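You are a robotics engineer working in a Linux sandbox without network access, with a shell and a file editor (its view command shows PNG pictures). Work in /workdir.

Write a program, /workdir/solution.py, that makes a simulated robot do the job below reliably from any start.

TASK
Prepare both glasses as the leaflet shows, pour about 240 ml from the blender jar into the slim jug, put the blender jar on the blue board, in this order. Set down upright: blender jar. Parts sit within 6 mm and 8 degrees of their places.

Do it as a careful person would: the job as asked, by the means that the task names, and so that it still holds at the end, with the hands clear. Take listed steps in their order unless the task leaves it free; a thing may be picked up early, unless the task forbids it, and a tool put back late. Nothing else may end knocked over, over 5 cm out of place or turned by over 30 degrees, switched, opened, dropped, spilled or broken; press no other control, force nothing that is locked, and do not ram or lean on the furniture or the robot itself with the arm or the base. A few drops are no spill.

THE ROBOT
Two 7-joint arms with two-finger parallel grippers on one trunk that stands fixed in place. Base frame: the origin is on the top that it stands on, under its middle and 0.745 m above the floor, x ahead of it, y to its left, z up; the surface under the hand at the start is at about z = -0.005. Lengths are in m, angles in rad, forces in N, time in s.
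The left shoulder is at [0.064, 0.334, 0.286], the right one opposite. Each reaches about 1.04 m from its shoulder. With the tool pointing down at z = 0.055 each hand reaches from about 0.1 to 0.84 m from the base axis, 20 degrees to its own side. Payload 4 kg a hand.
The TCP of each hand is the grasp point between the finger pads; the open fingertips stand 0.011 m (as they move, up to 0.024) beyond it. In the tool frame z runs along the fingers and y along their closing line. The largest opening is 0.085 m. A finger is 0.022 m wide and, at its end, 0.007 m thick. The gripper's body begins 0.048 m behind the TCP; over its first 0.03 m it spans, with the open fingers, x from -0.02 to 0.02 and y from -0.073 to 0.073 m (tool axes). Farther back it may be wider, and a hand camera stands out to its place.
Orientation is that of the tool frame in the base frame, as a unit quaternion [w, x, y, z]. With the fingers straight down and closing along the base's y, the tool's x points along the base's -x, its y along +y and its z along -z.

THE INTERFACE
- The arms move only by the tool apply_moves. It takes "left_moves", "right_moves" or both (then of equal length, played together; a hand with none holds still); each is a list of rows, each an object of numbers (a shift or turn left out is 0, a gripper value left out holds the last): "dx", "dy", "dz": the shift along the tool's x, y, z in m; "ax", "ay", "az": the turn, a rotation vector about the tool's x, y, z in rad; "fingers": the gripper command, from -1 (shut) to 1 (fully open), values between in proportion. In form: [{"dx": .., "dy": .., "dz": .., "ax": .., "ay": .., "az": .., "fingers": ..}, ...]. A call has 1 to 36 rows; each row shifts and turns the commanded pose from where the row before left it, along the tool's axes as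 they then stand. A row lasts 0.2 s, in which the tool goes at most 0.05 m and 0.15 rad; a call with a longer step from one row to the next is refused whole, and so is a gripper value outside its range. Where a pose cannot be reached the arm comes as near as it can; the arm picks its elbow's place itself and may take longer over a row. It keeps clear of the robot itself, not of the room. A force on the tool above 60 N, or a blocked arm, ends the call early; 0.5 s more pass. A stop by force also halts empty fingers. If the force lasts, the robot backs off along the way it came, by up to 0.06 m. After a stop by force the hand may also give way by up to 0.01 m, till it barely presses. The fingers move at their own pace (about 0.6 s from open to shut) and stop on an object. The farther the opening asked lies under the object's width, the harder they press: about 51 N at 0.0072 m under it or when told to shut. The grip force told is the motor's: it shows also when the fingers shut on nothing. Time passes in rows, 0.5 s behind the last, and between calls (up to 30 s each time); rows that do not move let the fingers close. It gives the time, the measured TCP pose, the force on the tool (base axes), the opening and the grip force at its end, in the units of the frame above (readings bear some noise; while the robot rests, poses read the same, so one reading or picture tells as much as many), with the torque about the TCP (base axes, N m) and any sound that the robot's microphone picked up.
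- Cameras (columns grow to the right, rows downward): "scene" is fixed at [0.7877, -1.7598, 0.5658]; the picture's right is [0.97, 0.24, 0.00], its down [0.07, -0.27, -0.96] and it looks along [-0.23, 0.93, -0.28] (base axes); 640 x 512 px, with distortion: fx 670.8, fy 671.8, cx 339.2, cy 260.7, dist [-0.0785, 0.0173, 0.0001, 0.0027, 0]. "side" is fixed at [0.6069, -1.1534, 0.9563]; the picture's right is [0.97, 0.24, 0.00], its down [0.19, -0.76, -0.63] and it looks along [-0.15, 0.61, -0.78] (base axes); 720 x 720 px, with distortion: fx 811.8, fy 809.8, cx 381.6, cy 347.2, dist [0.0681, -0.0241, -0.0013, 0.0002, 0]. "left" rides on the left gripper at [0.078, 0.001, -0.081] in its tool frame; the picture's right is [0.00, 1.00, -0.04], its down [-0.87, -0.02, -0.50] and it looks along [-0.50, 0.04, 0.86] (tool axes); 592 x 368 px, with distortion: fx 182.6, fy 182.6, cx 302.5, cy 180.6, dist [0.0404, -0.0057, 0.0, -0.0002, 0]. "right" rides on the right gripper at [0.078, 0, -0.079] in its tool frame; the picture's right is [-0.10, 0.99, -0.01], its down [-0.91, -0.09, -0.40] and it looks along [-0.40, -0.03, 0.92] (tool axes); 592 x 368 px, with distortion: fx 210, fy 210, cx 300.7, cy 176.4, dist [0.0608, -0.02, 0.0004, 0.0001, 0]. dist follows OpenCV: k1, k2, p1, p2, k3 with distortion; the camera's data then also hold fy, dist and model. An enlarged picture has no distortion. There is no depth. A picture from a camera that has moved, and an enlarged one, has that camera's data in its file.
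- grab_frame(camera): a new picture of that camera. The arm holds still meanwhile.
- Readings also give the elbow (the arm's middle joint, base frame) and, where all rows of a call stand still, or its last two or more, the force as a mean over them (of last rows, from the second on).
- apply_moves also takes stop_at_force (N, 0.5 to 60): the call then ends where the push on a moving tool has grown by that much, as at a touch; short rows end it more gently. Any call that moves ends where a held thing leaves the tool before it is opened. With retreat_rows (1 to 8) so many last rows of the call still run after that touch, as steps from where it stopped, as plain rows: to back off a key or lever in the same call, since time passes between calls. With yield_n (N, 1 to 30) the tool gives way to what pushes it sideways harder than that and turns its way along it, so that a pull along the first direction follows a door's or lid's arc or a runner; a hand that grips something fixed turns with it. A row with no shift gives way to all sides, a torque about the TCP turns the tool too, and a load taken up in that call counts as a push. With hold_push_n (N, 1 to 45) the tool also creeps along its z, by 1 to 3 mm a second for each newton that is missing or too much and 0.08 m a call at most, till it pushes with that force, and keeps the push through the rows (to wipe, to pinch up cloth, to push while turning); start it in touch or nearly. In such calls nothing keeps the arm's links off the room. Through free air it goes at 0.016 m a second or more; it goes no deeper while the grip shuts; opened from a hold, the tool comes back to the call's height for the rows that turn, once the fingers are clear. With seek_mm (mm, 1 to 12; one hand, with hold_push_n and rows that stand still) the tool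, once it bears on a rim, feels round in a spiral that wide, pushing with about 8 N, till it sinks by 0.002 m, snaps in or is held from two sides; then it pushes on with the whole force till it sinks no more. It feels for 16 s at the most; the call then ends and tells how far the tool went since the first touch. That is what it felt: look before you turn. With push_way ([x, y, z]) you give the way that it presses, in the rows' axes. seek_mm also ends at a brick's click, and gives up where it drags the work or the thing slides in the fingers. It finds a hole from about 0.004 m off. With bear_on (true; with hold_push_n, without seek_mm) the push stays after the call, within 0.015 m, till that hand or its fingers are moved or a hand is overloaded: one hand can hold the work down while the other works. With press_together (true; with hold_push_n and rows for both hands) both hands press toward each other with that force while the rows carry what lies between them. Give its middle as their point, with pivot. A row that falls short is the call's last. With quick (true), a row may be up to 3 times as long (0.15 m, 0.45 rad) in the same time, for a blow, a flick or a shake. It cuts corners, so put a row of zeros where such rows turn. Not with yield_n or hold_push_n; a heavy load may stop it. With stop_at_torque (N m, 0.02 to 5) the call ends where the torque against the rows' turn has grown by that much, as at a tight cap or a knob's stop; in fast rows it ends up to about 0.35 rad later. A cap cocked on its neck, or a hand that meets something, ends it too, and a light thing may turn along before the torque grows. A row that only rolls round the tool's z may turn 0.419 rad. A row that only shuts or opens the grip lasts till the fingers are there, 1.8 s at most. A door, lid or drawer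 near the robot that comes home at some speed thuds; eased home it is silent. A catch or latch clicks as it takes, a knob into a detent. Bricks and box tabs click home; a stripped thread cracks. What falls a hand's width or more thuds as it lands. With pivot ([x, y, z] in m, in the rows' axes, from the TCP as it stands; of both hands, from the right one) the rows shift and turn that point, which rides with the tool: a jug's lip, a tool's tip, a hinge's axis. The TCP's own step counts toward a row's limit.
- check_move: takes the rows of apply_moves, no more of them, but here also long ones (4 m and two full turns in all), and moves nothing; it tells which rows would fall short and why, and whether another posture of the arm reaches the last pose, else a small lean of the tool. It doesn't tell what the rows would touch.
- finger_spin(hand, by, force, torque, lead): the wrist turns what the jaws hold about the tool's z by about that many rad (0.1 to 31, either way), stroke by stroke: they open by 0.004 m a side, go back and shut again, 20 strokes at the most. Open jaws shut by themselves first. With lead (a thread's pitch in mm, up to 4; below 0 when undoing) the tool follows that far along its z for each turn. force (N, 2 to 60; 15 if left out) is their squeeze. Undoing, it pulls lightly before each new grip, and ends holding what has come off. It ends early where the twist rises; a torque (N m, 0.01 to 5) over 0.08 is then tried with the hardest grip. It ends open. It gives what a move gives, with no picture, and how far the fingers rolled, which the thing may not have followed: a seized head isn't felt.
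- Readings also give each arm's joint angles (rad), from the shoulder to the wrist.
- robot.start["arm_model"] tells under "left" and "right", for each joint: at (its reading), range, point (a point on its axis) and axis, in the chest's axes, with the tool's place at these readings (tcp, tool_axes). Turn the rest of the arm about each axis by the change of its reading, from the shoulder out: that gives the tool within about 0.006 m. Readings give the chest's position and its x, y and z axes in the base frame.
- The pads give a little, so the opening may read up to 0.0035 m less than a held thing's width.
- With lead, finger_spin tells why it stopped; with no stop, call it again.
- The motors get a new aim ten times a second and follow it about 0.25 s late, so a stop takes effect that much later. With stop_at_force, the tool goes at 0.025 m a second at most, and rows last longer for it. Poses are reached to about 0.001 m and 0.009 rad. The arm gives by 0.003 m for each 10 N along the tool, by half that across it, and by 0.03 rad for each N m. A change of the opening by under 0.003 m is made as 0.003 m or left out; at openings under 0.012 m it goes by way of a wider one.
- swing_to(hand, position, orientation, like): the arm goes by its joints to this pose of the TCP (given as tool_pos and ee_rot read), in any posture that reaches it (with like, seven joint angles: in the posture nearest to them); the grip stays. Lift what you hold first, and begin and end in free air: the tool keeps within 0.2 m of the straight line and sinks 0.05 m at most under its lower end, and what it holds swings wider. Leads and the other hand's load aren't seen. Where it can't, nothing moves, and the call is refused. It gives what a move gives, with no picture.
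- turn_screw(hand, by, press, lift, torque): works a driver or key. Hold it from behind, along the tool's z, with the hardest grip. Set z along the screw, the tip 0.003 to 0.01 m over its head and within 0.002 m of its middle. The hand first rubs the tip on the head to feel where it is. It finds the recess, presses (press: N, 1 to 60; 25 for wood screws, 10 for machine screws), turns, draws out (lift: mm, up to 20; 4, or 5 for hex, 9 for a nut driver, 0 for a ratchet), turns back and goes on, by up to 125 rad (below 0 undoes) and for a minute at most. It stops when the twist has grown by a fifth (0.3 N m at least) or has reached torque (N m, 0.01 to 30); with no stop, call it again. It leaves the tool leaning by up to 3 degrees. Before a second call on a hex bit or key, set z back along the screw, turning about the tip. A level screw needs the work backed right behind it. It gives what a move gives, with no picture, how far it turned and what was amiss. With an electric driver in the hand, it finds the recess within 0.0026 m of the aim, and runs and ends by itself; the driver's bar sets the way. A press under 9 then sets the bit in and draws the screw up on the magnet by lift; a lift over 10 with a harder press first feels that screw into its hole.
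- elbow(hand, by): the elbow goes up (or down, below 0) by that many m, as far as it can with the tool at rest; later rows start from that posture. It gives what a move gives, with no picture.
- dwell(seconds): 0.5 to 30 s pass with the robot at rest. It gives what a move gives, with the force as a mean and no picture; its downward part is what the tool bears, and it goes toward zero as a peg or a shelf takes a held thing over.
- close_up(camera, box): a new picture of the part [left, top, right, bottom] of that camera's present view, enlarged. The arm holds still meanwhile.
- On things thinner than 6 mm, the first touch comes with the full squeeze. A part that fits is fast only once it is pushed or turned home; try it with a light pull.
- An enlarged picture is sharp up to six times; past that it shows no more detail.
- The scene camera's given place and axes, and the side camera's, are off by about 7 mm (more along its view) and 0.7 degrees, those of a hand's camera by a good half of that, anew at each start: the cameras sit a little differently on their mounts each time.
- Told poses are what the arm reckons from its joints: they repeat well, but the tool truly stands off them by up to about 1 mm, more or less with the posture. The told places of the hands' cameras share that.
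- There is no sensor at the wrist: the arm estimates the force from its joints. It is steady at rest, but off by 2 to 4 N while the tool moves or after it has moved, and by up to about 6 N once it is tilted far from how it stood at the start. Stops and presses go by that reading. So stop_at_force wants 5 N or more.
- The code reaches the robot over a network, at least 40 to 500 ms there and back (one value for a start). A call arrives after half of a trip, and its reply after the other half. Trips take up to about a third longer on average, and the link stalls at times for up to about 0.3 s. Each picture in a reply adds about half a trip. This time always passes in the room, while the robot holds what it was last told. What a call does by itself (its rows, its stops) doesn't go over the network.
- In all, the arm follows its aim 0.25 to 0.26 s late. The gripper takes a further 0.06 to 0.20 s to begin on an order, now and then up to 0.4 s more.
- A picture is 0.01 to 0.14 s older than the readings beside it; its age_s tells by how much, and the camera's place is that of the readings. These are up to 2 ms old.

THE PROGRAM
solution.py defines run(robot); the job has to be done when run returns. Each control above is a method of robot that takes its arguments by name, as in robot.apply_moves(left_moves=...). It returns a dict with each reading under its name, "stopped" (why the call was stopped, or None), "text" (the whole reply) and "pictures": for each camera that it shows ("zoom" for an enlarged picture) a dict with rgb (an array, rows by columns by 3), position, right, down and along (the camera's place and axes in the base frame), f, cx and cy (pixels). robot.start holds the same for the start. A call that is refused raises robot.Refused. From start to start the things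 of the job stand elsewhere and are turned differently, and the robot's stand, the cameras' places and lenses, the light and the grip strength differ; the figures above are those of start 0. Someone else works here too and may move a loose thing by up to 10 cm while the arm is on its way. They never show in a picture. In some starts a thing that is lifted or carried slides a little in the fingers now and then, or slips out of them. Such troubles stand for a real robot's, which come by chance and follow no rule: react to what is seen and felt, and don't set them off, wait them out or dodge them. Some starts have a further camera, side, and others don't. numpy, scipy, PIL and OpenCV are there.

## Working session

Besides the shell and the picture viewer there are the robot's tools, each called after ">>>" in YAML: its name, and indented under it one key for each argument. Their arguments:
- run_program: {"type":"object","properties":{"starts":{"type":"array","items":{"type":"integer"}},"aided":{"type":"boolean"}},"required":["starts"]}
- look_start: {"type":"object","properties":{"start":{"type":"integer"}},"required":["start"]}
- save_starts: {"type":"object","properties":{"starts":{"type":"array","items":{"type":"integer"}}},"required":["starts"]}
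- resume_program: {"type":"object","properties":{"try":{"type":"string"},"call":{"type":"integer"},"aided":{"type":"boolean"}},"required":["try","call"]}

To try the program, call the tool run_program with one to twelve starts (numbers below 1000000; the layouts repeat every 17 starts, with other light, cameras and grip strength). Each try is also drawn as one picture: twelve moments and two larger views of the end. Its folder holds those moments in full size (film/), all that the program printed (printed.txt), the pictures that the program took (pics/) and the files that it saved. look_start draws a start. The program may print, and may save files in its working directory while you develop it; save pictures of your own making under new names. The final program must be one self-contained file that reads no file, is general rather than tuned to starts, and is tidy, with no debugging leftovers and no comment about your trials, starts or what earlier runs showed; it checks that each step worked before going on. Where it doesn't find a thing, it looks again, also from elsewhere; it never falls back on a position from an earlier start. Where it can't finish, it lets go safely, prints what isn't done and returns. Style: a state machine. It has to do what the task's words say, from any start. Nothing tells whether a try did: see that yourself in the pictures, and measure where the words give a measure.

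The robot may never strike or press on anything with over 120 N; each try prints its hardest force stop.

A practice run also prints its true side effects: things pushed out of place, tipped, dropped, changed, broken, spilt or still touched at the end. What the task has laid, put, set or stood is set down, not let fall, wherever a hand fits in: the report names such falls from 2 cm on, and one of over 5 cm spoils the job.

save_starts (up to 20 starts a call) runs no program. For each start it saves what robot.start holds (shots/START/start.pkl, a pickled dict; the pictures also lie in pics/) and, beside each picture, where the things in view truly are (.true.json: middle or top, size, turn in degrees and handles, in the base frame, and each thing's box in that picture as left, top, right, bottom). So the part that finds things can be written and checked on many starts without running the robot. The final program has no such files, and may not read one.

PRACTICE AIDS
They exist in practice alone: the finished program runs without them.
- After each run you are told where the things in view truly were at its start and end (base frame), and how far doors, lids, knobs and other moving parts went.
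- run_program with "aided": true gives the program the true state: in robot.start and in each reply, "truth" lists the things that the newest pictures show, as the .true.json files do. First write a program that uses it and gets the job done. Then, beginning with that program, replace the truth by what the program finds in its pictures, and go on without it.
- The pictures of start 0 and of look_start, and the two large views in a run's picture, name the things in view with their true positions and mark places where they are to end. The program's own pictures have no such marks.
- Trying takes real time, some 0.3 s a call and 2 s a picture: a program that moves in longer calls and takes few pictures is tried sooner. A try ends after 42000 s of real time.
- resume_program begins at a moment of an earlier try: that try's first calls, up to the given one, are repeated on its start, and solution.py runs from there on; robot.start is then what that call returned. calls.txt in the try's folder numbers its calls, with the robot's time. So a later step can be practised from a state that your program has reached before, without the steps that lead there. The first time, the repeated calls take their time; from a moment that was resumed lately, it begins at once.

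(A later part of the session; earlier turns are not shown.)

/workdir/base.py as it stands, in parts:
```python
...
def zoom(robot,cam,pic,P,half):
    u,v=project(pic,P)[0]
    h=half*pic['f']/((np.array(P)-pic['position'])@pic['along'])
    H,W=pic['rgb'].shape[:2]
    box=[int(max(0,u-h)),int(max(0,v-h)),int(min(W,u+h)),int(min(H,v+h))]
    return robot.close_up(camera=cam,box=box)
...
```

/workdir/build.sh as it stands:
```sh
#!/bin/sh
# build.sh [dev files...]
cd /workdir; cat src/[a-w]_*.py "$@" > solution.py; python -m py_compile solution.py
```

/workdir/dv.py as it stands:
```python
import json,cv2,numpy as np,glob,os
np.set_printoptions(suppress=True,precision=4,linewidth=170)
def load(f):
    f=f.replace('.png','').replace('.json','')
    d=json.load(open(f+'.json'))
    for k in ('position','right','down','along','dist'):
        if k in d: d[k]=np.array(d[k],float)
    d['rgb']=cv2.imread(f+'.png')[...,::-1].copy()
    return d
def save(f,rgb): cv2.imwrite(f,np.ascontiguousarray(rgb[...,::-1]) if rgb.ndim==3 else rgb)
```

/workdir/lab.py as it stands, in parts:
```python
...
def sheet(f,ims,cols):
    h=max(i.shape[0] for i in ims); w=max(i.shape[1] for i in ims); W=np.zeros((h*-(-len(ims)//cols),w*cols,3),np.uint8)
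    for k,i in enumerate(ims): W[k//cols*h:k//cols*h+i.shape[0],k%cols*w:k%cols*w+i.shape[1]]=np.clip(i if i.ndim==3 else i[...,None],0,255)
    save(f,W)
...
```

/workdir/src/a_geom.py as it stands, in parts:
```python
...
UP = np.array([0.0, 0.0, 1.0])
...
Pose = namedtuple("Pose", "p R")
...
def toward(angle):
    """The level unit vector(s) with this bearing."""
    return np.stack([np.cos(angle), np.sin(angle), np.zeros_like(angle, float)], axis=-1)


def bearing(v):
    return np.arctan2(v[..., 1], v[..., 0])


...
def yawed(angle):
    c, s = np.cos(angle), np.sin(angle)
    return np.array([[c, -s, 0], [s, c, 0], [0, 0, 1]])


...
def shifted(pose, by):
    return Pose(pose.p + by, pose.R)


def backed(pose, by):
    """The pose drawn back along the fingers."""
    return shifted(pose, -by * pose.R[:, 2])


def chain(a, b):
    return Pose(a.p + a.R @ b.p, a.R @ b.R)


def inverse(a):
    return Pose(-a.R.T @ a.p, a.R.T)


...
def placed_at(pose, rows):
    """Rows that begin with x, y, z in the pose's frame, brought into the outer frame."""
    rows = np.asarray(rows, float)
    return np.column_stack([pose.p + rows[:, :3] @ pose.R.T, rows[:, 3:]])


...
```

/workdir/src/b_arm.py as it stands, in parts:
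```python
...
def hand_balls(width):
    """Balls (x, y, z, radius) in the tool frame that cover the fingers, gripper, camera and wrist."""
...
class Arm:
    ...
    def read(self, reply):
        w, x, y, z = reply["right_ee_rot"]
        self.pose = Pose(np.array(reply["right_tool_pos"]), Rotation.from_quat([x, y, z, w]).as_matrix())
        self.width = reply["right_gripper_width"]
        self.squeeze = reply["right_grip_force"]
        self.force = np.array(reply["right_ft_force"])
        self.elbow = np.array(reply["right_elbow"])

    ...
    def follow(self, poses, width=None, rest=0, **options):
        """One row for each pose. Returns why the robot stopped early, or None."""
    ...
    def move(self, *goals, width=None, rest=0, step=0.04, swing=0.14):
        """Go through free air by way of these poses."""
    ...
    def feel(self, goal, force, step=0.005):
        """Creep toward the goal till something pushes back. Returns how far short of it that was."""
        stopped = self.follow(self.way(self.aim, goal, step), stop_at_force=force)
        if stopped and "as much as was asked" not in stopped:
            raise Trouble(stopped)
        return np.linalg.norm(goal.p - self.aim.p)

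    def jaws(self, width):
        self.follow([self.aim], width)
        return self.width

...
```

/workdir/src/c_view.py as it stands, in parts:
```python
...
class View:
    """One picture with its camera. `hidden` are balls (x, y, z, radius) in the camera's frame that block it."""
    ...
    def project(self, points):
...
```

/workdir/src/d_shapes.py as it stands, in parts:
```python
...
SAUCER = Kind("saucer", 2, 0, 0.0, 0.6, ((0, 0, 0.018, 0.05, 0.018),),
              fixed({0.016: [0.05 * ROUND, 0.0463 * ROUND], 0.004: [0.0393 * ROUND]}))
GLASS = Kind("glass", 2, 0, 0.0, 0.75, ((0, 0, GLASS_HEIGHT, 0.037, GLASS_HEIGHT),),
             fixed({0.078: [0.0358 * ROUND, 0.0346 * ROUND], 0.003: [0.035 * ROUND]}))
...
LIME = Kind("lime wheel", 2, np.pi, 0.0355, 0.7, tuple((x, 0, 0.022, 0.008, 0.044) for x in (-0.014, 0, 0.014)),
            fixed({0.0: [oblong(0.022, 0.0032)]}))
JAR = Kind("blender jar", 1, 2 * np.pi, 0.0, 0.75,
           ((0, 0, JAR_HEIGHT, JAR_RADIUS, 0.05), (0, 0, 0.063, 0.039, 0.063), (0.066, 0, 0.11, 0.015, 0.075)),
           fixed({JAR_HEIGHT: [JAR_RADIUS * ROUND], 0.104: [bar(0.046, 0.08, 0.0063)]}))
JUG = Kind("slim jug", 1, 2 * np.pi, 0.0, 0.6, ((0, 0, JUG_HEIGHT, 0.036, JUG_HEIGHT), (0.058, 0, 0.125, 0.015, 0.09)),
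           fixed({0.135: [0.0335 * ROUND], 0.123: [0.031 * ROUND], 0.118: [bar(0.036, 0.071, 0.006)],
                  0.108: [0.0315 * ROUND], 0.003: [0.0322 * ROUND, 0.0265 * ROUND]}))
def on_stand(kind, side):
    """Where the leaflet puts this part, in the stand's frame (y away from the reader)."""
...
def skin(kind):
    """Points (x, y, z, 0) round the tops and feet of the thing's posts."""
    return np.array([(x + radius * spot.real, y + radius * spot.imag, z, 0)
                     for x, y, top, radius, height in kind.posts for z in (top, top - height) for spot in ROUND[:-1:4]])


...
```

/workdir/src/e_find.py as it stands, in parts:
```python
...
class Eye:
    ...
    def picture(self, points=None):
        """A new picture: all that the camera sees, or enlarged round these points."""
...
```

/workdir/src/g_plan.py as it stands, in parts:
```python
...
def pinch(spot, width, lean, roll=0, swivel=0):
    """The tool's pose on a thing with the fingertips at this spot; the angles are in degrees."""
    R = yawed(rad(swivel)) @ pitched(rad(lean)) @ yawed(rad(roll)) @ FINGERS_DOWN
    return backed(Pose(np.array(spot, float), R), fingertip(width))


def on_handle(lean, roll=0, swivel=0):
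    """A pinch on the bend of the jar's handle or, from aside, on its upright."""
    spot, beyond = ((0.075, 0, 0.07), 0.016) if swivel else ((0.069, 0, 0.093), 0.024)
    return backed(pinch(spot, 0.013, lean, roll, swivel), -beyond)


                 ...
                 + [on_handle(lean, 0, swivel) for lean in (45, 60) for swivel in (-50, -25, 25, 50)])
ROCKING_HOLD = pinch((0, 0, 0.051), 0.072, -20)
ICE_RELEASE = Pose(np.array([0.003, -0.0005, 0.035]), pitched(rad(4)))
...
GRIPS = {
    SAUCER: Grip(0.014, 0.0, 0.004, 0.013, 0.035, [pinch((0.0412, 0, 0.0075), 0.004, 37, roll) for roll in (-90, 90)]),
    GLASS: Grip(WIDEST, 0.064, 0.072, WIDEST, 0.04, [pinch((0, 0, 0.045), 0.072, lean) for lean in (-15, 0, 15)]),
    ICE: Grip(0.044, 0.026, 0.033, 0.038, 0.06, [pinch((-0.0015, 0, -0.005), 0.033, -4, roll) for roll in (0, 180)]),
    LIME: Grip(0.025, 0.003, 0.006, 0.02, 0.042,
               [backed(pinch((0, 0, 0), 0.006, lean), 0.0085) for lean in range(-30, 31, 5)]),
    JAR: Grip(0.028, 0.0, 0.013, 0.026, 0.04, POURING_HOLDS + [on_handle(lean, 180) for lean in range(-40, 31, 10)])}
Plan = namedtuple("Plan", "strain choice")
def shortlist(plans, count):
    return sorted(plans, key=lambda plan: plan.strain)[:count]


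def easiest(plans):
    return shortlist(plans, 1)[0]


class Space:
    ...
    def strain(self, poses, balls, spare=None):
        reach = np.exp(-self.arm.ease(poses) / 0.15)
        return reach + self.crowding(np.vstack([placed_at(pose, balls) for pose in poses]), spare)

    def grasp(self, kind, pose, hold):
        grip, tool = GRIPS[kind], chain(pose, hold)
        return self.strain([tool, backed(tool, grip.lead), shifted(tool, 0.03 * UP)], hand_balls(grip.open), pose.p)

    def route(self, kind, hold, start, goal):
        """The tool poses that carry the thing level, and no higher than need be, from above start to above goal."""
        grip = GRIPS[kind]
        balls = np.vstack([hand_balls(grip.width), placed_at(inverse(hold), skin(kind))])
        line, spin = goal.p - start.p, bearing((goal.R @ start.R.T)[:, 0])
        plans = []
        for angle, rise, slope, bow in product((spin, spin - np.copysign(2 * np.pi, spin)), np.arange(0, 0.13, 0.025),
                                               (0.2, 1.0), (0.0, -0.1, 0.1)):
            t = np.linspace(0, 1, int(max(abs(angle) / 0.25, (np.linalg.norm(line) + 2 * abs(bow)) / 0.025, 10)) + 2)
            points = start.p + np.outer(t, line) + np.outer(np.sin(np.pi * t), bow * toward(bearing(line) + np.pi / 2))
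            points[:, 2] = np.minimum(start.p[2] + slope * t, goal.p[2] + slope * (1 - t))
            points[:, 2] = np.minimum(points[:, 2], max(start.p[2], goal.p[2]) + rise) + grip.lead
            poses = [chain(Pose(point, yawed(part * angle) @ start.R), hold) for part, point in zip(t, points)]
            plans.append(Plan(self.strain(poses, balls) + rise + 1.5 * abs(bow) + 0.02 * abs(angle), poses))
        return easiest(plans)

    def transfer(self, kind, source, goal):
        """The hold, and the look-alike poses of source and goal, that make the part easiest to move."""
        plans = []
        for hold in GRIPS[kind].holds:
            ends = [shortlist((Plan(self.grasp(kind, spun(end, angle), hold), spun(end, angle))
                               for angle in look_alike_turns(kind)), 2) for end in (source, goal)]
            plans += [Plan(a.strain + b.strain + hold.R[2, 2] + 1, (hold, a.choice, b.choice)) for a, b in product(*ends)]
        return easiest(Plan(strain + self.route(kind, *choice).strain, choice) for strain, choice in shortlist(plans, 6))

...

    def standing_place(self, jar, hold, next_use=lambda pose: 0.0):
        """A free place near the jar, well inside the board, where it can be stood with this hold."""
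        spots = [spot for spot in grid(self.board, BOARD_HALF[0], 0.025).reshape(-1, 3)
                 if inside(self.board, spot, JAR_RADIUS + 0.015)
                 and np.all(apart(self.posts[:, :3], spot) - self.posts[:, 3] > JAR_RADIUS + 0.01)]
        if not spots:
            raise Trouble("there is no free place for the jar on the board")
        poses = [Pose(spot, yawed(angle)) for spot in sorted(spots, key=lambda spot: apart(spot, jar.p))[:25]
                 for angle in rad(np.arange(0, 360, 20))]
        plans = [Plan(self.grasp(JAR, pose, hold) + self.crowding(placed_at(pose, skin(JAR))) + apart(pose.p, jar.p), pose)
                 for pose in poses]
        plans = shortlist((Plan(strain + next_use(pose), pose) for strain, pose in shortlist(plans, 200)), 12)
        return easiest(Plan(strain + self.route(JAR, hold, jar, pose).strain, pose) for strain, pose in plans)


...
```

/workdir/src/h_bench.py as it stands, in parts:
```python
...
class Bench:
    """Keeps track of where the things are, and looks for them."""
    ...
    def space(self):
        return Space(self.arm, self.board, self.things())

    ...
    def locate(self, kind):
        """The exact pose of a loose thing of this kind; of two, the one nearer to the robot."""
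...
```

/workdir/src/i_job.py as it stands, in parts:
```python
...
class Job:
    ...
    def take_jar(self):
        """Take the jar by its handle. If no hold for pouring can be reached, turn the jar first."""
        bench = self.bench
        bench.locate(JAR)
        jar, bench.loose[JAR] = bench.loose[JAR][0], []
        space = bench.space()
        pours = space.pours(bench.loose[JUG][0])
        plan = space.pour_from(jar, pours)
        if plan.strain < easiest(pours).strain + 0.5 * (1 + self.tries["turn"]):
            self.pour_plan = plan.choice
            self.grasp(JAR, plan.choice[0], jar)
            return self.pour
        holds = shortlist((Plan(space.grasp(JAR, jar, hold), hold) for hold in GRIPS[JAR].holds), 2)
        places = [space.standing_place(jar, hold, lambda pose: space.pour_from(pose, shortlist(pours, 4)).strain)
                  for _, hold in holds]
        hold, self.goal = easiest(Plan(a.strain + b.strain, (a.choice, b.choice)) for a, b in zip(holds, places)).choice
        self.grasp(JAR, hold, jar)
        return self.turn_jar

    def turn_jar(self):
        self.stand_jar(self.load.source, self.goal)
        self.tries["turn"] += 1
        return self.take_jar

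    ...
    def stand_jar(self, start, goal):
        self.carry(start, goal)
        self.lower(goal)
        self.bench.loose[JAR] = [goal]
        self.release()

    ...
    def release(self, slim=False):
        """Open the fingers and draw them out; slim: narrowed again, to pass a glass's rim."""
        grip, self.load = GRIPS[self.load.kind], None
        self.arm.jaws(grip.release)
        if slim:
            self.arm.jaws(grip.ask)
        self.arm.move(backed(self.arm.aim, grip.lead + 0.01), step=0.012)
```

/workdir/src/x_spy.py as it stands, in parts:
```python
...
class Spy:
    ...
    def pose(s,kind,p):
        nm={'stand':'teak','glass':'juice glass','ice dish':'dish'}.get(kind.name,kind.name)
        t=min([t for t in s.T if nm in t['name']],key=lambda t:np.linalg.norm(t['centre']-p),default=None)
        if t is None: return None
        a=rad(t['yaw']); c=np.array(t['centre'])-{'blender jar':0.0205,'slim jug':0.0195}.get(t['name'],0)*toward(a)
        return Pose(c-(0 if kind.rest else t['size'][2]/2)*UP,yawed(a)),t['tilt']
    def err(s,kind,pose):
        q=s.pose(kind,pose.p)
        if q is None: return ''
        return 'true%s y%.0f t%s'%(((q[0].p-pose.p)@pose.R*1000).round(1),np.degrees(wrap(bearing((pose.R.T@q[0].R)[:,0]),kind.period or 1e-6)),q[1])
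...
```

```bash
cd /workdir && grep -n -A40 '^GAUGE' runs/020_start22/printed.txt | cut -c1-200 | head -50; ls runs/020_start22 runs/020_start22/film; cat e_pour.py; cat lab.py
```

```text
114:GAUGE 191 t452 
115-   193 fit slim jug 1.14 [-0.  -0.2] 34 true[0.6 0.1 0. ] y-2 t0
116-   195 fit blender jar 1.39 [0.  0.1] 3 true[0.1 0.4 0.5] y-0 t0
117-   197 fit blender jar 1.34 [0.4 0.3] 2 true[-0.2  0.2  0.5] y-2 t0
118-   199 fit blender jar 1.44 [-0.1 -0.3] -4 true[0.2 0.7 0.5] y3 t0
119-   199 level [0.088  1.6932]
120-TAKE_JAR 199 t471 
121-   201 fit blender jar 1.34 [0.2 0.5] -0 true[-0.1 -0.1  0.5] y0 t0
122-   205 grasp b45 s-25 f0 w 0.0132 67.7 F [ 2.1  2.2 -1.2] true[-0.6 -1.6 -0.5] y1 t2 j3 -0.6
123-POUR 205 t486 
124-   207 carry b45 s-25 f0 w 0.0127 67.9 F [ 3.6  2.6 -6.4] true[ 1.7 11.1 -5.2] y-9 t5 j3 -0.6
125-   210 pour b45 s-25 f0 w 0.0127 68.0 F [ 2.   0.8 -7.5] true[ 1.5 11.1 -5.3] y-9 t5 j3 -0.6
126-PARK 210 t503 
127-   212 carry b45 s-25 f0 w 0.0127 68.1 F [ 2.6  1.  -7.2] true[ 2.3 11.3 -5.9] y-9 t5 j3 -0.6
128-   213 short 12.8
129-   213 lower b45 s-25 f0 w 0.0127 67.5 F [ 1.3  2.1 -5.7] true[ 2.4 11.3 -6.2] y-9 t5 j3 -0.6
130:GAUGE 215 t523 
131-   217 fit slim jug 1.06 [0.1 0.2] -0 true[ 0.5 -0.1  0. ] y-2 t0
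132-   219 fit blender jar 1.28 [ 7.  10.5] -10 true[-0.9  0.4  0.5] y1 t0
133-   221 fit blender jar 1.37 [-0.1  0.1] 1 true[-0.8  0.3  0.5] y0 t0
134-   223 fit blender jar 1.40 [0.4 0.2] 2 true[-1.3  0.2  0.5] y-2 t0
135-   225 fit blender jar 1.36 [-0.1 -0.6] -2 true[-0.8  0.9  0.5] y3 t0
136-   225 level [0.0876 1.5777]
137-WITHDRAW 225 t542 
138-Done; the jug holds about 242 ml.
139-END saucer true[-1.  -1.2  0. ] y-0 t0 true[-1.1  0.4  0. ] y0 t0
140-END glass true[-1.7 -0.5  0.5] y-0 t0 true[-1.1  0.4  0.5] y0 t0
141-END ice cube true[-3.9  0.1  0. ] y0 t0 true[-1.1 -1.1  0. ] y0 t0
142-END lime wheel true[ 1.7 -0.1 -0.5] y0 t0 true[-0.4  1.9 -0.5] y1 t0
143-FIN 226 547.0 46.41577477
144-                                                                                                                                                                                                    
runs/020_start22:
calls.txt
film
film.png
log.pkl
pics
printed.txt
solution.py

runs/020_start22/film:
00_0s.png
01_32s.png
02_64s.png
03_98s.png
04_127s.png
05_152s.png
06_197s.png
07_239s.png
08_298s.png
09_378s.png
10_445s.png
11_547s.png
def run(robot):
    st=robot.start; a=Arm(robot); sc=robot.grab_frame(camera='scene')['pictures']['scene']
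    z0=0.007; G=np.array([0.622,-0.522,z0])-0.0195*U(rad(143))
    g0=np.array([0.074,0,0.075]); B=Ry(rad(30))@DOWN; hh=rad(215); lip=np.array([-0.045,0,0.113])
    def pose(th):
        back=np.interp(th,*BACK); s=rad(th+5)
        up=max(0.012,(0.034+0.007/np.cos(s)-back-0.003)/np.tan(s))
        RJ=Rz(hh)@Ry(-rad(th)); L=G+Z*(0.136+up)+U(hh)*back
        return L+RJ@(g0-lip),RJ@B
    a.go(*pose(20),step=0.006,turn=0.02,hold=2)
    ths=THS
    t0=a.r['time']; follow(a,[pose(t) for t in ths]); print(len(ths),a.r['time']-t0,things(a.r,'blender jar')[0]['tilt'])
    a.take(robot.dwell(seconds=2)); zoom(robot,'scene',sc,G+Z*0.08-U(0)*0.04,0.13)
import glob,pickle,time,sys
for f in sorted(glob.glob('/workdir/src/[a-w]_*.py')): exec(compile(open(f).read(),f,'exec'))
from dv import load,save
def tool(e):
    w,x,y,z=e['rot']; return Pose(np.array(e['pos']),Rotation.from_quat([x,y,z,w]).as_matrix())
def entries(run):
    L=pickle.load(open(run+'/log.pkl','rb')); F=[f for f in sorted(glob.glob(run+'/pics/*.png')) if '/000_' not in f]
    for e,f in zip(L,F): e['file']=f
    return L[:len(F)]
def mkview(e,mount=STILL):
    d=load(e['file']); cam=chain(inverse(Pose(d['position'],np.c_[d['right'],d['down'],d['along']])),tool(e))
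    b=hand_balls(e['width']); b=b[b[:,2]>-0.085]
    return View(d,mount,np.c_[b[:,:3]@cam.R.T+cam.p,b[:,3]+0.004])
def tr(e,name): return sorted([t for t in e['truth'] if name in t['name']],key=lambda t:t['centre'][0])
def board(L):
    b=tr(L[0],'blue board')[0]; return Pose(at_height(b['centre'],b['foot_top_z'][1]),yawed(rad(b['yaw'])))
RUNS=sorted(glob.glob('runs/012_*')+glob.glob('runs/018_*'))
def mounted(run):
    import os
    f='tmp/'+run.split('/')[1]+'.mount'; L=entries(run)
    if not os.path.exists(f): pickle.dump(tuple(camera_mount([mkview(e) for e in L if e['tag']=='survey'][:6],board(L))),open(f,'wb'))
    return L,Pose(*pickle.load(open(f,'rb')))
def sheet(f,ims,cols):
    h=max(i.shape[0] for i in ims); w=max(i.shape[1] for i in ims); W=np.zeros((h*-(-len(ims)//cols),w*cols,3),np.uint8)
    for k,i in enumerate(ims): W[k//cols*h:k//cols*h+i.shape[0],k%cols*w:k%cols*w+i.shape[1]]=np.clip(i if i.ndim==3 else i[...,None],0,255)
    save(f,W)
def tpose(t,z0=None):
    a=rad(t['yaw']); c=np.array(t['centre'])-{'blender jar':0.0205,'slim jug':0.0195}.get(t['name'],0)*toward(a)
    return Pose(c if z0 is None else at_height(c,z0),yawed(a))
def target(e,v,name):
    T=tr(e,name); h,w=v.rgb.shape[:2]
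    return min(T,key=lambda t:np.linalg.norm(v.project(np.array(t['centre']))-[w/2,h/2]))

KN={k.name:k for k in (STAND,SAUCER,GLASS,DISH,ICE,LIME,JAR,JUG)}
TN={'stand':'teak','glass':'juice glass','ice dish':'dish'}
def true_pose(e,kind,p):
    t=min(tr(e,TN.get(kind.name,kind.name)),key=lambda t:np.linalg.norm(t['centre']-p)); q=tpose(t)
    return shifted(q,-(0 if kind.rest else t['size'][2]/2)*UP)
```

```bash
cd /workdir && ls runs; for r in runs/00[89]* runs/01[01]*; do echo $r; ls $r/film | tr '\n' ' '; echo; tail -5 $r/calls.txt; done
```

```text
002_start0
004_start0
005_start0
006_start0
007_start0
008_start0
009_start0
010_start1
010_start5
010_start9
011_start1
012_start1
012_start11
012_start5
012_start9
013_start0
013_start1
013_start2
013_start3
013_start4
013_start5
014_start0
014_start1
014_start2
014_start3
014_start4
014_start5
015_start2
016_start2
017_start2
018_start0
018_start13
018_start22
018_start3
018_start7
019_start3
020_start13
020_start22
020_start3
runs/008_start0
00_0s.png 01_8s.png 02_8s.png 03_15s.png 04_22s.png 05_25s.png 06_25s.png 07_30s.png 08_36s.png 09_42s.png 10_42s.png 11_43s.png 
12 29.6 s dwell
13 35.6 s apply_moves
14 35.7 s close_up
15 42.4 s dwell
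16 42.5 s close_up
runs/009_start0
00_22s.png 01_22s.png 02_25s.png 03_25s.png 04_25s.png 05_25s.png 06_32s.png 07_32s.png 08_32s.png 09_32s.png 10_35s.png 11_35s.png 
10 24.5 s grab_frame
11 27.4 s apply_moves
12 32.3 s apply_moves
13 34.9 s dwell
14 35.0 s close_up
runs/010_start1
00_0s.png 01_0s.png 02_6s.png 03_6s.png 04_14s.png 05_14s.png 06_24s.png 07_24s.png 08_32s.png 09_32s.png 10_36s.png 11_36s.png 
13 27.3 s grab_frame
14 32.1 s apply_moves
15 32.3 s close_up
16 34.5 s apply_moves
17 36.1 s swing_to
runs/010_start5
00_0s.png 01_7s.png 02_7s.png 03_14s.png 04_14s.png 05_23s.png 06_23s.png 07_29s.png 08_29s.png 09_37s.png 10_37s.png 11_42s.png 
13 32.1 s grab_frame
14 37.0 s apply_moves
15 37.4 s close_up
16 39.9 s apply_moves
17 41.6 s swing_to
runs/010_start9
00_0s.png 01_7s.png 02_7s.png 03_13s.png 04_13s.png 05_21s.png 06_21s.png 07_26s.png 08_26s.png 09_34s.png 10_34s.png 11_38s.png 
13 28.9 s grab_frame
14 33.8 s apply_moves
15 33.9 s close_up
16 36.6 s apply_moves
17 37.5 s swing_to
runs/011_start1
00_0s.png 01_0s.png 02_6s.png 03_6s.png 04_14s.png 05_14s.png 06_24s.png 07_24s.png 08_31s.png 09_31s.png 10_34s.png 11_34s.png 
12 27.1 s apply_moves
13 28.8 s apply_moves
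14 30.5 s apply_moves
15 32.2 s apply_moves
16 33.5 s apply_moves
```

```bash
cd /workdir && ls runs/007_start0/pics runs/008_start0/pics runs/009_start0/pics; python -c "
from lab import *
import glob
fs=[f for r in ('007','008','009') for f in sorted(glob.glob('runs/%s_start0/pics/*zoom.png'%r))]
print(fs)
ims=[cv2.resize(load(f)['rgb'],None,fx=0.8,fy=0.8) for f in fs]
sheet('tmp/a.png',ims,4)
"
```

```text
runs/007_start0/pics:
000_left.json
000_left.png
000_right.json
000_right.png
000_scene.json
000_scene.png
000_side.json
000_side.png
009_right.json
009_right.png
015_zoom.json
015_zoom.png
017_zoom.json
017_zoom.png
019_zoom.json
019_zoom.png
022_zoom.json
022_zoom.png
024_zoom.json
024_zoom.png
026_zoom.json
026_zoom.png
029_zoom.json
029_zoom.png
030_right.json
030_right.png
032_zoom.json
032_zoom.png
035_zoom.json
035_zoom.png
037_zoom.json
037_zoom.png
039_zoom.json
039_zoom.png
041_right.json
041_right.png
043_zoom.json
043_zoom.png
046_zoom.json
046_zoom.png
048_zoom.json
048_zoom.png
050_zoom.json
050_zoom.png
053_zoom.json
053_zoom.png
055_zoom.json
055_zoom.png
056_right.json
056_right.png
058_zoom.json
058_zoom.png
061_zoom.json
061_zoom.png
064_zoom.json
064_zoom.png
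066_zoom.json
066_zoom.png
068_zoom.json
068_zoom.png
071_zoom.json
071_zoom.png
076_zoom.json
076_zoom.png
082_zoom.json
082_zoom.png

runs/008_start0/pics:
014_scene.json
014_scene.png
020_zoom.json
020_zoom.png
023_zoom.json
023_zoom.png

runs/009_start0/pics:
015_scene.json
015_scene.png
020_zoom.json
020_zoom.png
['runs/007_start0/pics/015_zoom.png', 'runs/007_start0/pics/017_zoom.png', 'runs/007_start0/pics/019_zoom.png', 'runs/007_start0/pics/022_zoom.png', 'runs/007_start0/pics/024_zoom.png', 'runs/007_start0/pics/026_zoom.png', 'runs/007_start0/pics/029_zoom.png', 'runs/007_start0/pics/032_zoom.png', 'runs/007_start0/pics/035_zoom.png', 'runs/007_start0/pics/037_zoom.png', 'runs/007_start0/pics/039_zoom.png', 'runs/007_start0/pics/043_zoom.png', 'runs/007_start0/pics/046_zoom.png', 'runs/007_start0/pics/048_zoom.png', 'runs/007_start0/pics/050_zoom.png', 'runs/007_start0/pics/053_zoom.png', 'runs/007_start0/pics/055_zoom.png', 'runs/007_start0/pics/058_zoom.png', 'runs/007_start0/pics/061_zoom.png', 'runs/007_start0/pics/064_zoom.png', 'runs/007_start0/pics/066_zoom.png', 'runs/007_start0/pics/068_zoom.png', 'runs/007_start0/pics/071_zoom.png', 'runs/007_start0/pics/076_zoom.png', 'runs/007_start0/pics/082_zoom.png', 'runs/008_start0/pics/020_zoom.png', 'runs/008_start0/pics/023_zoom.png', 'runs/009_start0/pics/020_zoom.png']
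```

View /workdir/tmp/a.png

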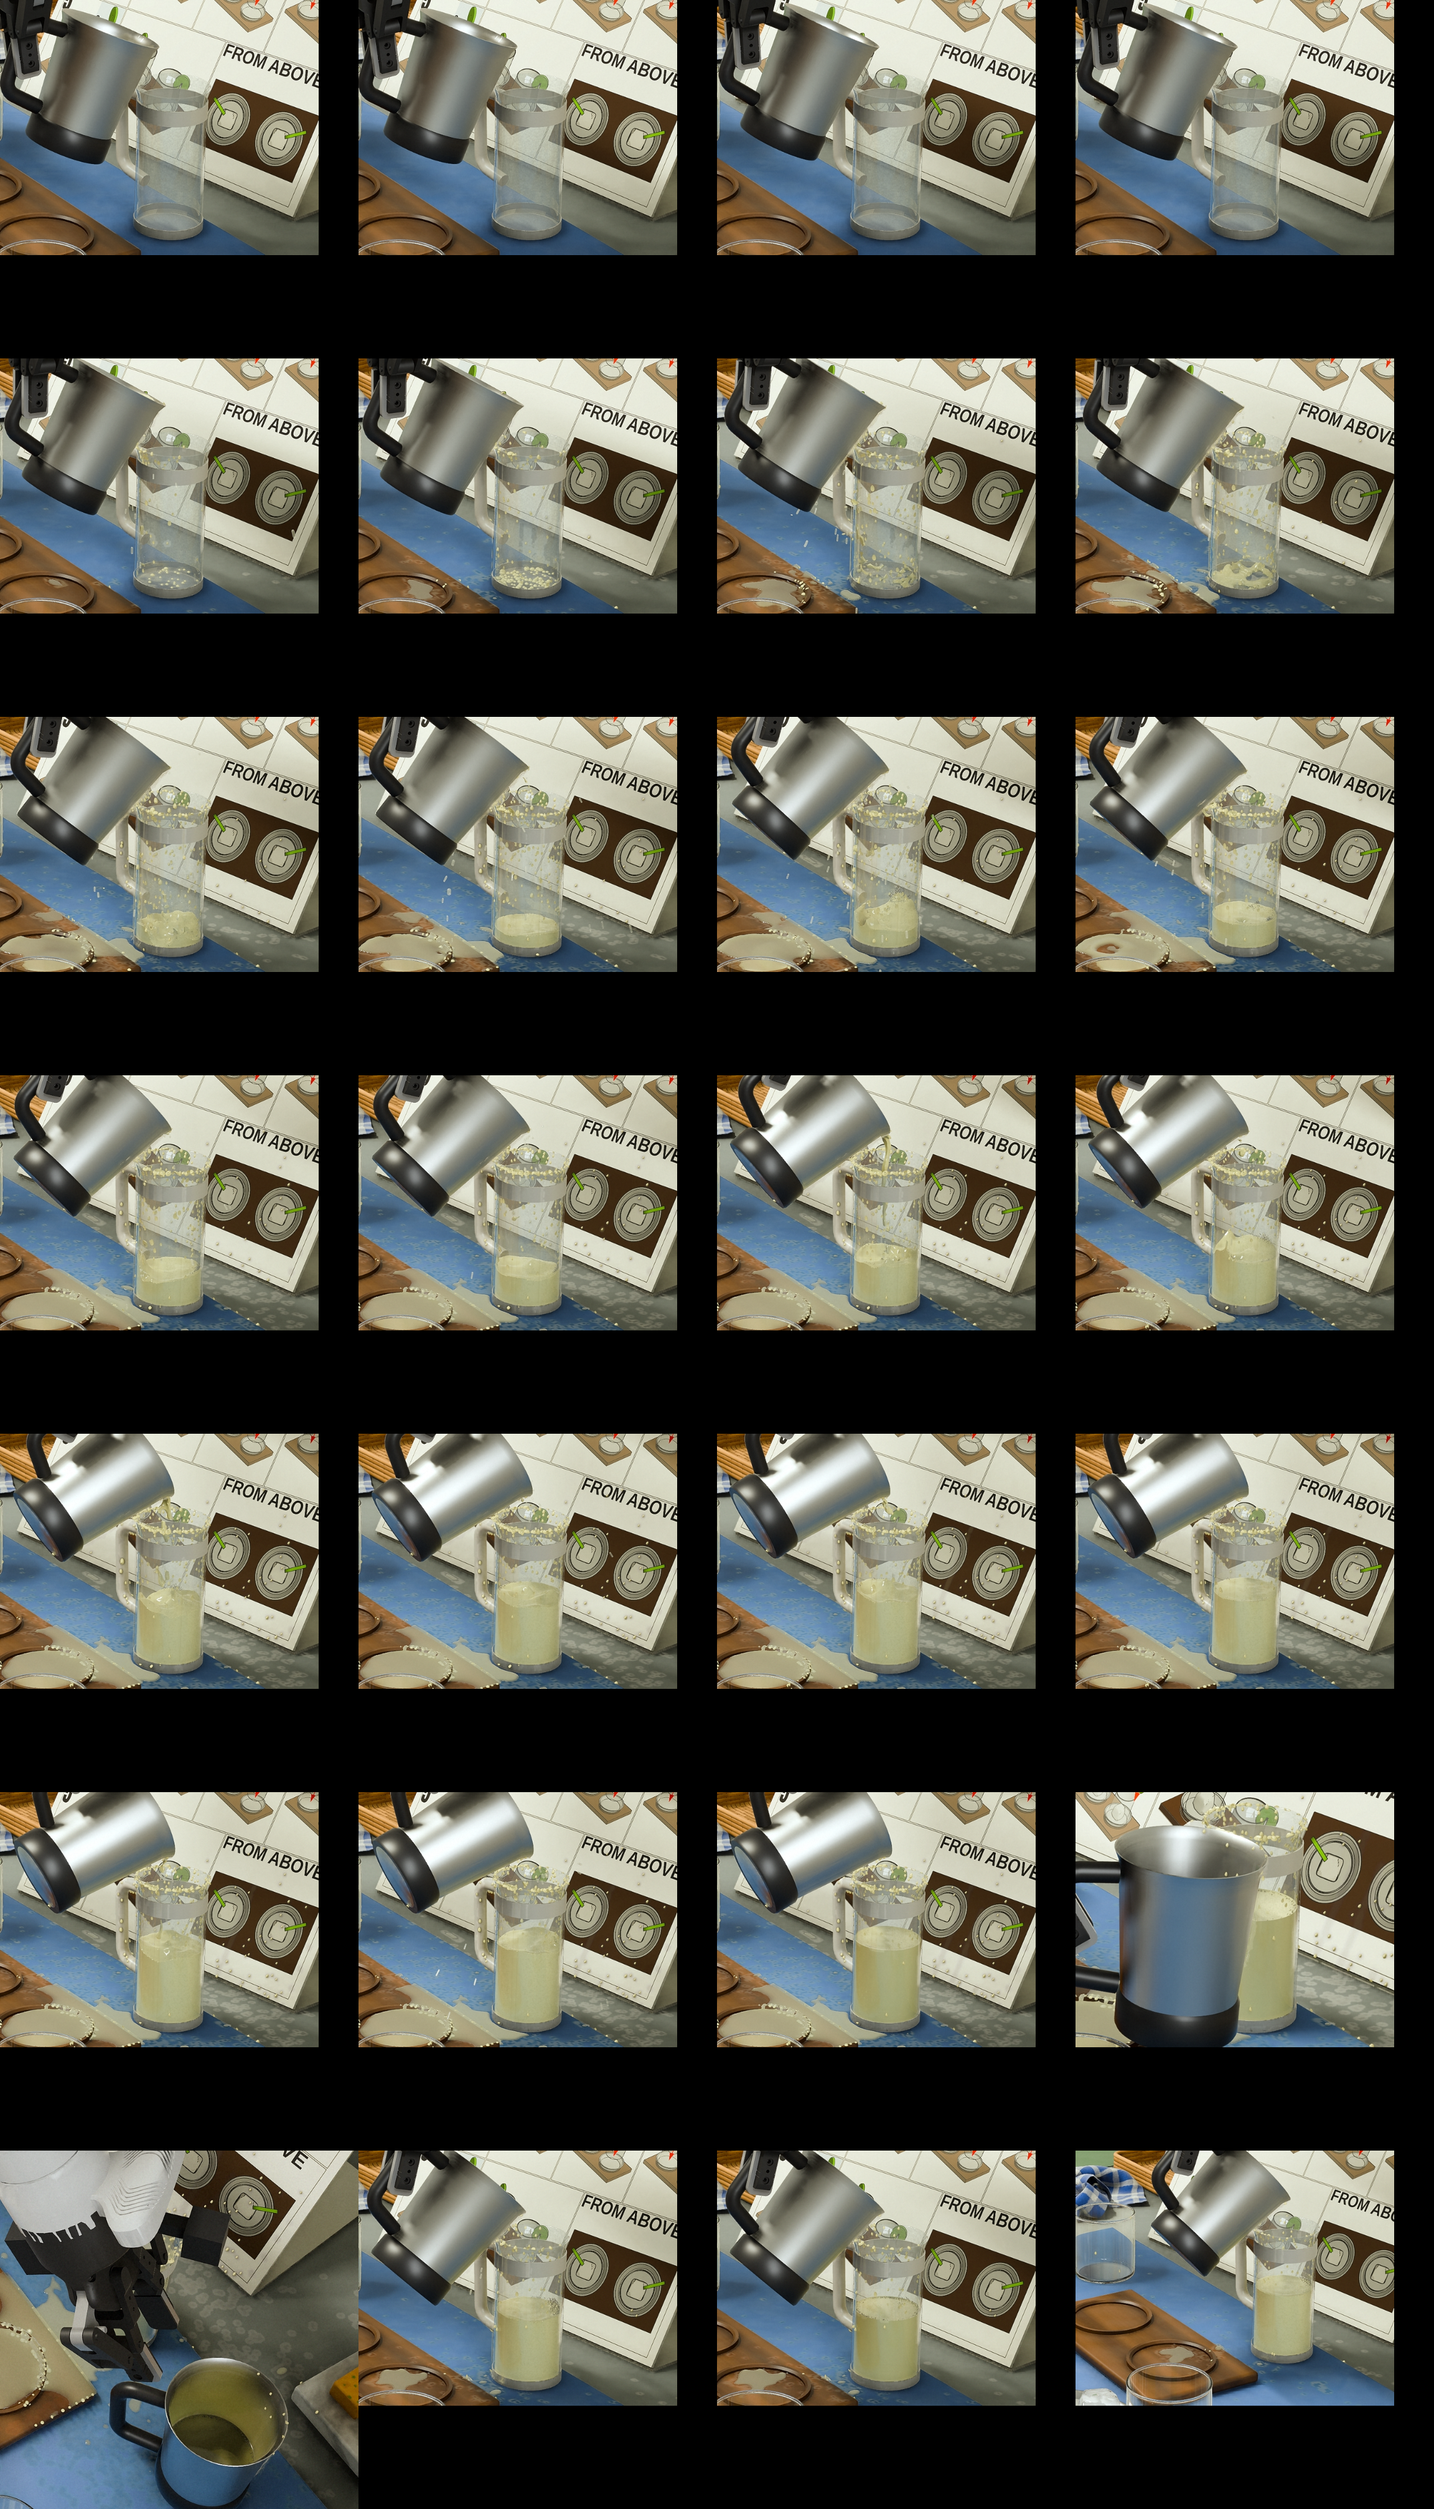

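```bash
cd /workdir && python - <<'E'
import re
s=open('src/g_plan.py').read()
a=s.index('def on_handle'); b=s.index('ROCKING_HOLD')
s=s[:a]+'''def braced(lean):
    """A pinch on the jar's handle, with the fingertips' corners against the jar's wall so that it can't sag."""
    hold = pinch((0.039, 0, 0.064 + 0.0004 * lean), 0.013, lean)
    return shifted(hold, -0.011 * hold.R[:, 0])


POURING_HOLDS = [braced(lean) for lean in (20, 30)]
TURNING_HOLDS = [backed(pinch((0.069, 0, 0.093), 0.013, lean, roll), -0.02)
                 for roll, leans in ((0, range(0, 61, 10)), (180, range(-40, 31, 10))) for lean in leans]
'''+s[b:]
s=s.replace("POURING_HOLDS + [on_handle(lean, 180) for lean in range(-40, 31, 10)])}","TURNING_HOLDS)}")
a=s.index('    def route('); b=s.index('    def transfer')
s=s[:a]+'''    def route(self, kind, hold, start, goal, lifted=True):
        """The tool poses that carry the thing level and low from above start to above goal, or else slide it there."""
        grip = GRIPS[kind]
        balls = np.vstack([hand_balls(grip.width), placed_at(inverse(hold), skin(kind))])
        line, spin = goal.p - start.p, bearing((goal.R @ start.R.T)[:, 0])
        arcs = product(np.arange(0, 0.13, 0.025), (0.2, 1.0), (0.0, -0.1, 0.1)) if lifted else [(0.0, 0.0, 0.0)]
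        plans = []
        for angle, (rise, slope, bow) in product((spin, spin - np.copysign(2 * np.pi, spin)), arcs):
            t = np.linspace(0, 1, int(max(abs(angle) / 0.25, (np.linalg.norm(line) + 2 * abs(bow)) / 0.025, 10)) + 2)
            points = start.p + np.outer(t, line) + np.outer(np.sin(np.pi * t), bow * toward(bearing(line) + np.pi / 2))
            points[:, 2] = np.minimum(start.p[2] + slope * t, goal.p[2] + slope * (1 - t))
            points[:, 2] = np.minimum(points[:, 2], max(start.p[2], goal.p[2]) + rise) + lifted * grip.lead
            poses = [chain(Pose(point, yawed(part * angle) @ start.R), hold) for part, point in zip(t, points)]
            plans.append(Plan(self.strain(poses, balls) + rise + 1.5 * abs(bow) + 0.02 * abs(angle), poses))
        return easiest(plans)

'''+s[b:]
s=s.replace("def standing_place(self, jar, hold, next_use=lambda pose: 0.0):","def standing_place(self, jar, hold, lifted=True, next_use=lambda pose: 0.0):")
s=s.replace("self.route(JAR, hold, jar, pose).strain","self.route(JAR, hold, jar, pose, lifted).strain")
open('src/g_plan.py','w').write(s)
s=open('src/i_job.py').read()
s=s.replace("space.standing_place(jar, hold, lambda pose","space.standing_place(jar, hold, False, lambda pose")
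s=s.replace('''        self.stand_jar(self.load.source, self.goal)
        self.tries["turn"] += 1
''','''        """Slide the full jar round on the board; a plain pinch would not keep it level in the air."""
        _, hold, jar = self.load
        self.tries["turn"] += 1
        self.arm.move(*self.bench.space().route(JAR, hold, jar, self.goal, lifted=False).choice, step=0.008, swing=0.09)
        self.bench.loose[JAR] = [self.goal]
        self.release()
''')
open('src/i_job.py','w').write(s)
E
cat t14.py; cat t4.py | head -30; python - <<'E'
import pickle
s=pickle.load(open('/workdir/shots/13/start.pkl','rb')); print(s.keys())
E
sed -n 236,250p runs/020_start13/calls.txt; grep -n -B6 -A6 '^GAUGE' runs/020_start13/printed.txt | cut -c1-150 | head -20; grep z0 runs/020_start*/printed.txt
```

```text
import sys; sys.argv.append('x')
src=open('t9.py').read(); exec(src[:src.index('def carried')]); 
def things(n):
    T=sum((truth(m) for m in S if m%17==n),[]); out=[]
    b=[t for t in T if t['name']=='blue board'][0]; B=Pose(at_height(b['centre'],b['foot_top_z'][1]),yawed(rad(b['yaw'])))
    for k,nm in((STAND,'teak'),(SAUCER,'saucer'),(GLASS,'juice glass'),(ICE,'ice cube'),(LIME,'lime'),(JAR,'blender'),(JUG,'slim')):
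        for t in T:
            if nm in t['name']:
                p=tpose(t,B.p[2]+k.rest)
                if all(kk is not k or apart(q.p,p.p)>0.01 for kk,q in out): out.append((k,p))
    return B,out
def hn(h): return 'b%.0f s%.0f f%d'%(np.degrees(np.arccos(-h.R[2,2]))*np.sign(-h.R[0,2]),np.degrees(wrap(bearing(h.R[:,1])-np.pi/2,np.pi)),h.R[1,1]<0)
if len(sys.argv)==2:
  for n in range(17):
    arm=Arm(R0(n)); B,TH=things(n); st=TH[0][1]; out=[]; t0=time.time(); by=bearing(B.R[:,0]); D=lambda a:round(np.degrees(wrap(a-by)))
    for kind in (SAUCER,GLASS,ICE,LIME):
        for side in (0,1):
            goal=chain(st,on_stand(kind,side)); i=min((i for i,x in enumerate(TH) if x[0] is kind and apart(x[1].p,st.p)>0.105),key=lambda i:apart(TH[i][1].p,goal.p))
            s=TH.pop(i)[1]; p=Space(arm,B,TH).transfer(kind,s,chain(goal,ICE_RELEASE) if kind is ICE else goal); TH.append((kind,goal)); out.append('%.2f'%p.strain+('(%.0f)'%np.degrees(np.arccos(-p.choice[0].R[2,2])) if kind is LIME else ''))
    t1=time.time(); jar=TH.pop([i for i,x in enumerate(TH) if x[0] is JAR][0])[1]; jug=[x[1] for x in TH if x[0] is JUG][0]
    sp=Space(arm,B,TH); pours=sp.pours(jug); p=sp.pour_from(jar,pours); t2=time.time()
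    print(n,*out,'| best %.2f direct %.2f'%(easiest(pours).strain,p.strain),hn(p.choice[0]),D(p.choice[1]),round(np.degrees(p.choice[2])),'%.1fs %.1fs'%(t1-t0,t2-t1))
    if p.strain>easiest(pours).strain+0.5:
        pours=sorted(pours,key=lambda p:p.strain)[:4]
        for g in sorted((Plan(sp.grasp(JAR,jar,h),h) for h in GRIPS[JAR].holds),key=lambda p:p.strain)[:2]:
            q=sp.standing_place(jar,g.choice,lambda pose:sp.pour_from(pose,pours).strain); p=sp.pour_from(q.choice,pours)
            print('     turn %.2f'%g.strain,hn(g.choice),'%.2f'%q.strain,((q.choice.p-B.p)@B.R)[:2],D(bearing(q.choice.R[:,0])),'then %.2f'%p.strain,hn(p.choice[0]),D(p.choice[1]),round(np.degrees(p.choice[2])),'route %.2f'%sp.route(JAR,p.choice[0],q.choice,pouring(jug,*p.choice[1:],0)).strain,'%.1fs'%(time.time()-t2))
    else: print('     route %.2f'%sp.route(JAR,p.choice[0],jar,pouring(jug,*p.choice[1:],0)).strain)
exec(open('lab.py').read())
import json
S=[int(f.split('/')[1]) for f in glob.glob('shots/*/start.pkl')]; S.sort()
def truth(n):
    T=[]
    for f in glob.glob(f'shots/{n}/pics/*.true.json'):
        d=json.load(open(f)); T+=(d if isinstance(d,list) else d.get('things',d.get('truth',[])))
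    return T
if __name__=='__main__':
  ims=[]
  for n in [1,4,7,9,10,17,21,936]:
    s=pickle.load(open(f'shots/{n}/start.pkl','rb'))
    for c in ('scene','right','left'):
        v=View(s['pictures'][c]); rgb,cl=v.sample(grid(Pose(np.array([0.45,-0.45,0.007]),np.eye(3)),0.65,0.005)); ims.append((rgb*cl[...,None])[::-1])
  sheet('tmp/b.png',ims,6)
dict_keys(['stopped', 'text', 'time', 'left_tool_pos', 'left_ee_rot', 'left_ft_force', 'left_wrist_torque', 'left_gripper_width', 'left_grip_force', 'left_joint angles', 'left_elbow', 'right_tool_pos', 'right_ee_rot', 'right_ft_force', 'right_wrist_torque', 'right_gripper_width', 'right_grip_force', 'right_joint angles', 'right_elbow', 'chest position', 'chest axes', 'pictures', 'arm_model'])
236 621.6 s apply_moves
237 623.1 s apply_moves
238 625.0 s apply_moves
239 628.9 s apply_moves
240 629.2 s close_up
241 632.8 s apply_moves
242 633.2 s close_up
243 637.0 s apply_moves
244 637.4 s close_up
245 640.4 s apply_moves
246 640.8 s close_up
247 646.8 s apply_moves
248 647.2 s close_up
249 650.4 s apply_moves
250 650.8 s close_up
136-   240 fit glass 1.32 [-1.3  0.2] -0 true[-1.7  0.5  0.6] y-0 t0
137-   240 fit lime wheel 1.74 [ 0.1 -1.5] 1 true[-1.1  0.6 -0.4] y-1 t0
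138-   242 fit glass 1.28 [-2.   1.1] -0 true[-1.4 -0.   0.6] y-0 t0
139-   242 fit ice cube 0.76 [-2.   0.1] -3 true[-1.1  0.8  0.1] y0 t0
140-   244 fit glass 1.33 [-1.5 -0. ] -0 true[-1.5  0.7  0.6] y-0 t0
141-   244 fit ice cube 0.83 [-0.1 -2. ] -2 true[-1.1  1.3  0.1] y2 t0
142:GAUGE 244 t637 
143-   246 fit slim jug 1.12 [0.6 0.1] 5 true[0.1 1.2 0.1] y-1 t0
144-   248 fit blender jar 1.60 [ 0.4 -0.4] -0 true[1.2 1.1 0.6] y-0 t0
145-   250 fit blender jar 1.58 [-0.   0.2] -0 true[1.2 1.  0.6] y-0 t0
146-   252 fit blender jar 0.98 [-0.2 -0. ] 135 true[-0.2 -1.8  0.6] y-136 t0
147-   252 level [0.088  1.3206]
148-TAKE_JAR 252 t654 
runs/020_start13/printed.txt:   17 z0 0.0066 by -0.0004 [0.007]
runs/020_start13/printed.txt:   24 z0 0.0069 by 0.0003 [0.007]
runs/020_start22/printed.txt:   17 z0 0.0057 by -0.0013 [0.006]
runs/020_start22/printed.txt:   22 z0 0.0060 by 0.0003 [0.006]
runs/020_start3/printed.txt:   17 z0 0.0044 by -0.0026 [0.004]
runs/020_start3/printed.txt:   22 z0 0.0041 by -0.0003 [0.004]
```

```bash
cd /workdir && cat > src/y_jar.py <<'E'

def jar_only(spy,job):
    job.steps=[]
    f=Bench.things
    Bench.things=lambda b:f(b)+([(k,chain(b.stand,on_stand(k,i))) for k in (SAUCER,GLASS,LIME) for i in (0,1)] if job.height_known else [])
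def side_zoom(spy,p,half,cam='scene'):
    v=View(spy.start['pictures'][cam]); c=v.project(np.array(p)); r=half*v.focal[0]/np.linalg.norm(p-v.pose.p); h,w=v.rgb.shape[:2]
    spy.close_up(camera=cam,box=[int(max(c[0]-r*1.25,0)),int(max(c[1]-r,0)),int(min(c[0]+r*1.25,w)),int(min(c[1]+r,h))])
E
cat > src/y_hold.py <<'E'

def tweak(spy,job):
    jar_only(spy,job)
    def gauge():
        b,arm=job.bench,job.arm
        b.locate(JUG); jar=b.locate(JAR); b.loose[JAR]=[]; sp=b.space(); HS=[braced(l) for l in (20,30,45,60)]
        nx=lambda pose:sum(sp.grasp(JAR,pose,h) for h in HS)
        if nx(jar)>1:
            holds=shortlist((Plan(sp.grasp(JAR,jar,h),h) for h in TURNING_HOLDS),3)
            pl=[sp.standing_place(jar,h,False,nx) for _,h in holds]
            p=easiest(Plan(a.strain+c.strain,(a.choice,c.choice)) for a,c in zip(holds,pl)); hold,job.goal=p.choice; print('turn',p.strain,np.degrees(bearing((jar.R.T@job.goal.R)[:,0])),job.goal.p-jar.p)
            job.grasp(JAR,hold,jar); job.turn_jar(); print('turned',spy.err(JAR,job.goal))
        else: b.loose[JAR]=[jar]
        for h in HS:
            jar=b.locate(JAR); job.grasp(JAR,h,jar); st=lambda t:print('   ',t,arm.width,arm.squeeze,arm.force,spy.last['right_wrist_torque'],spy.err(JAR,chain(arm.pose,inverse(h))))
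            arm.move(chain(shifted(jar,0.012*UP),h),step=0.002,rest=5); st('up')
            side_zoom(spy,jar.p+0.07*UP,0.09); job.eye.picture()
            for w in (0.008,0.011):
                arm.jaws(w); arm.follow([arm.aim],rest=5); st(w)
            arm.feel(chain(shifted(jar,-0.002*UP),h),20,0.002); st('down'); job.release()
        return job.withdraw
    job.gauge=gauge
E
./build.sh src/x_spy.py src/y_jar.py src/y_hold.py
```

```text
(no output)
```

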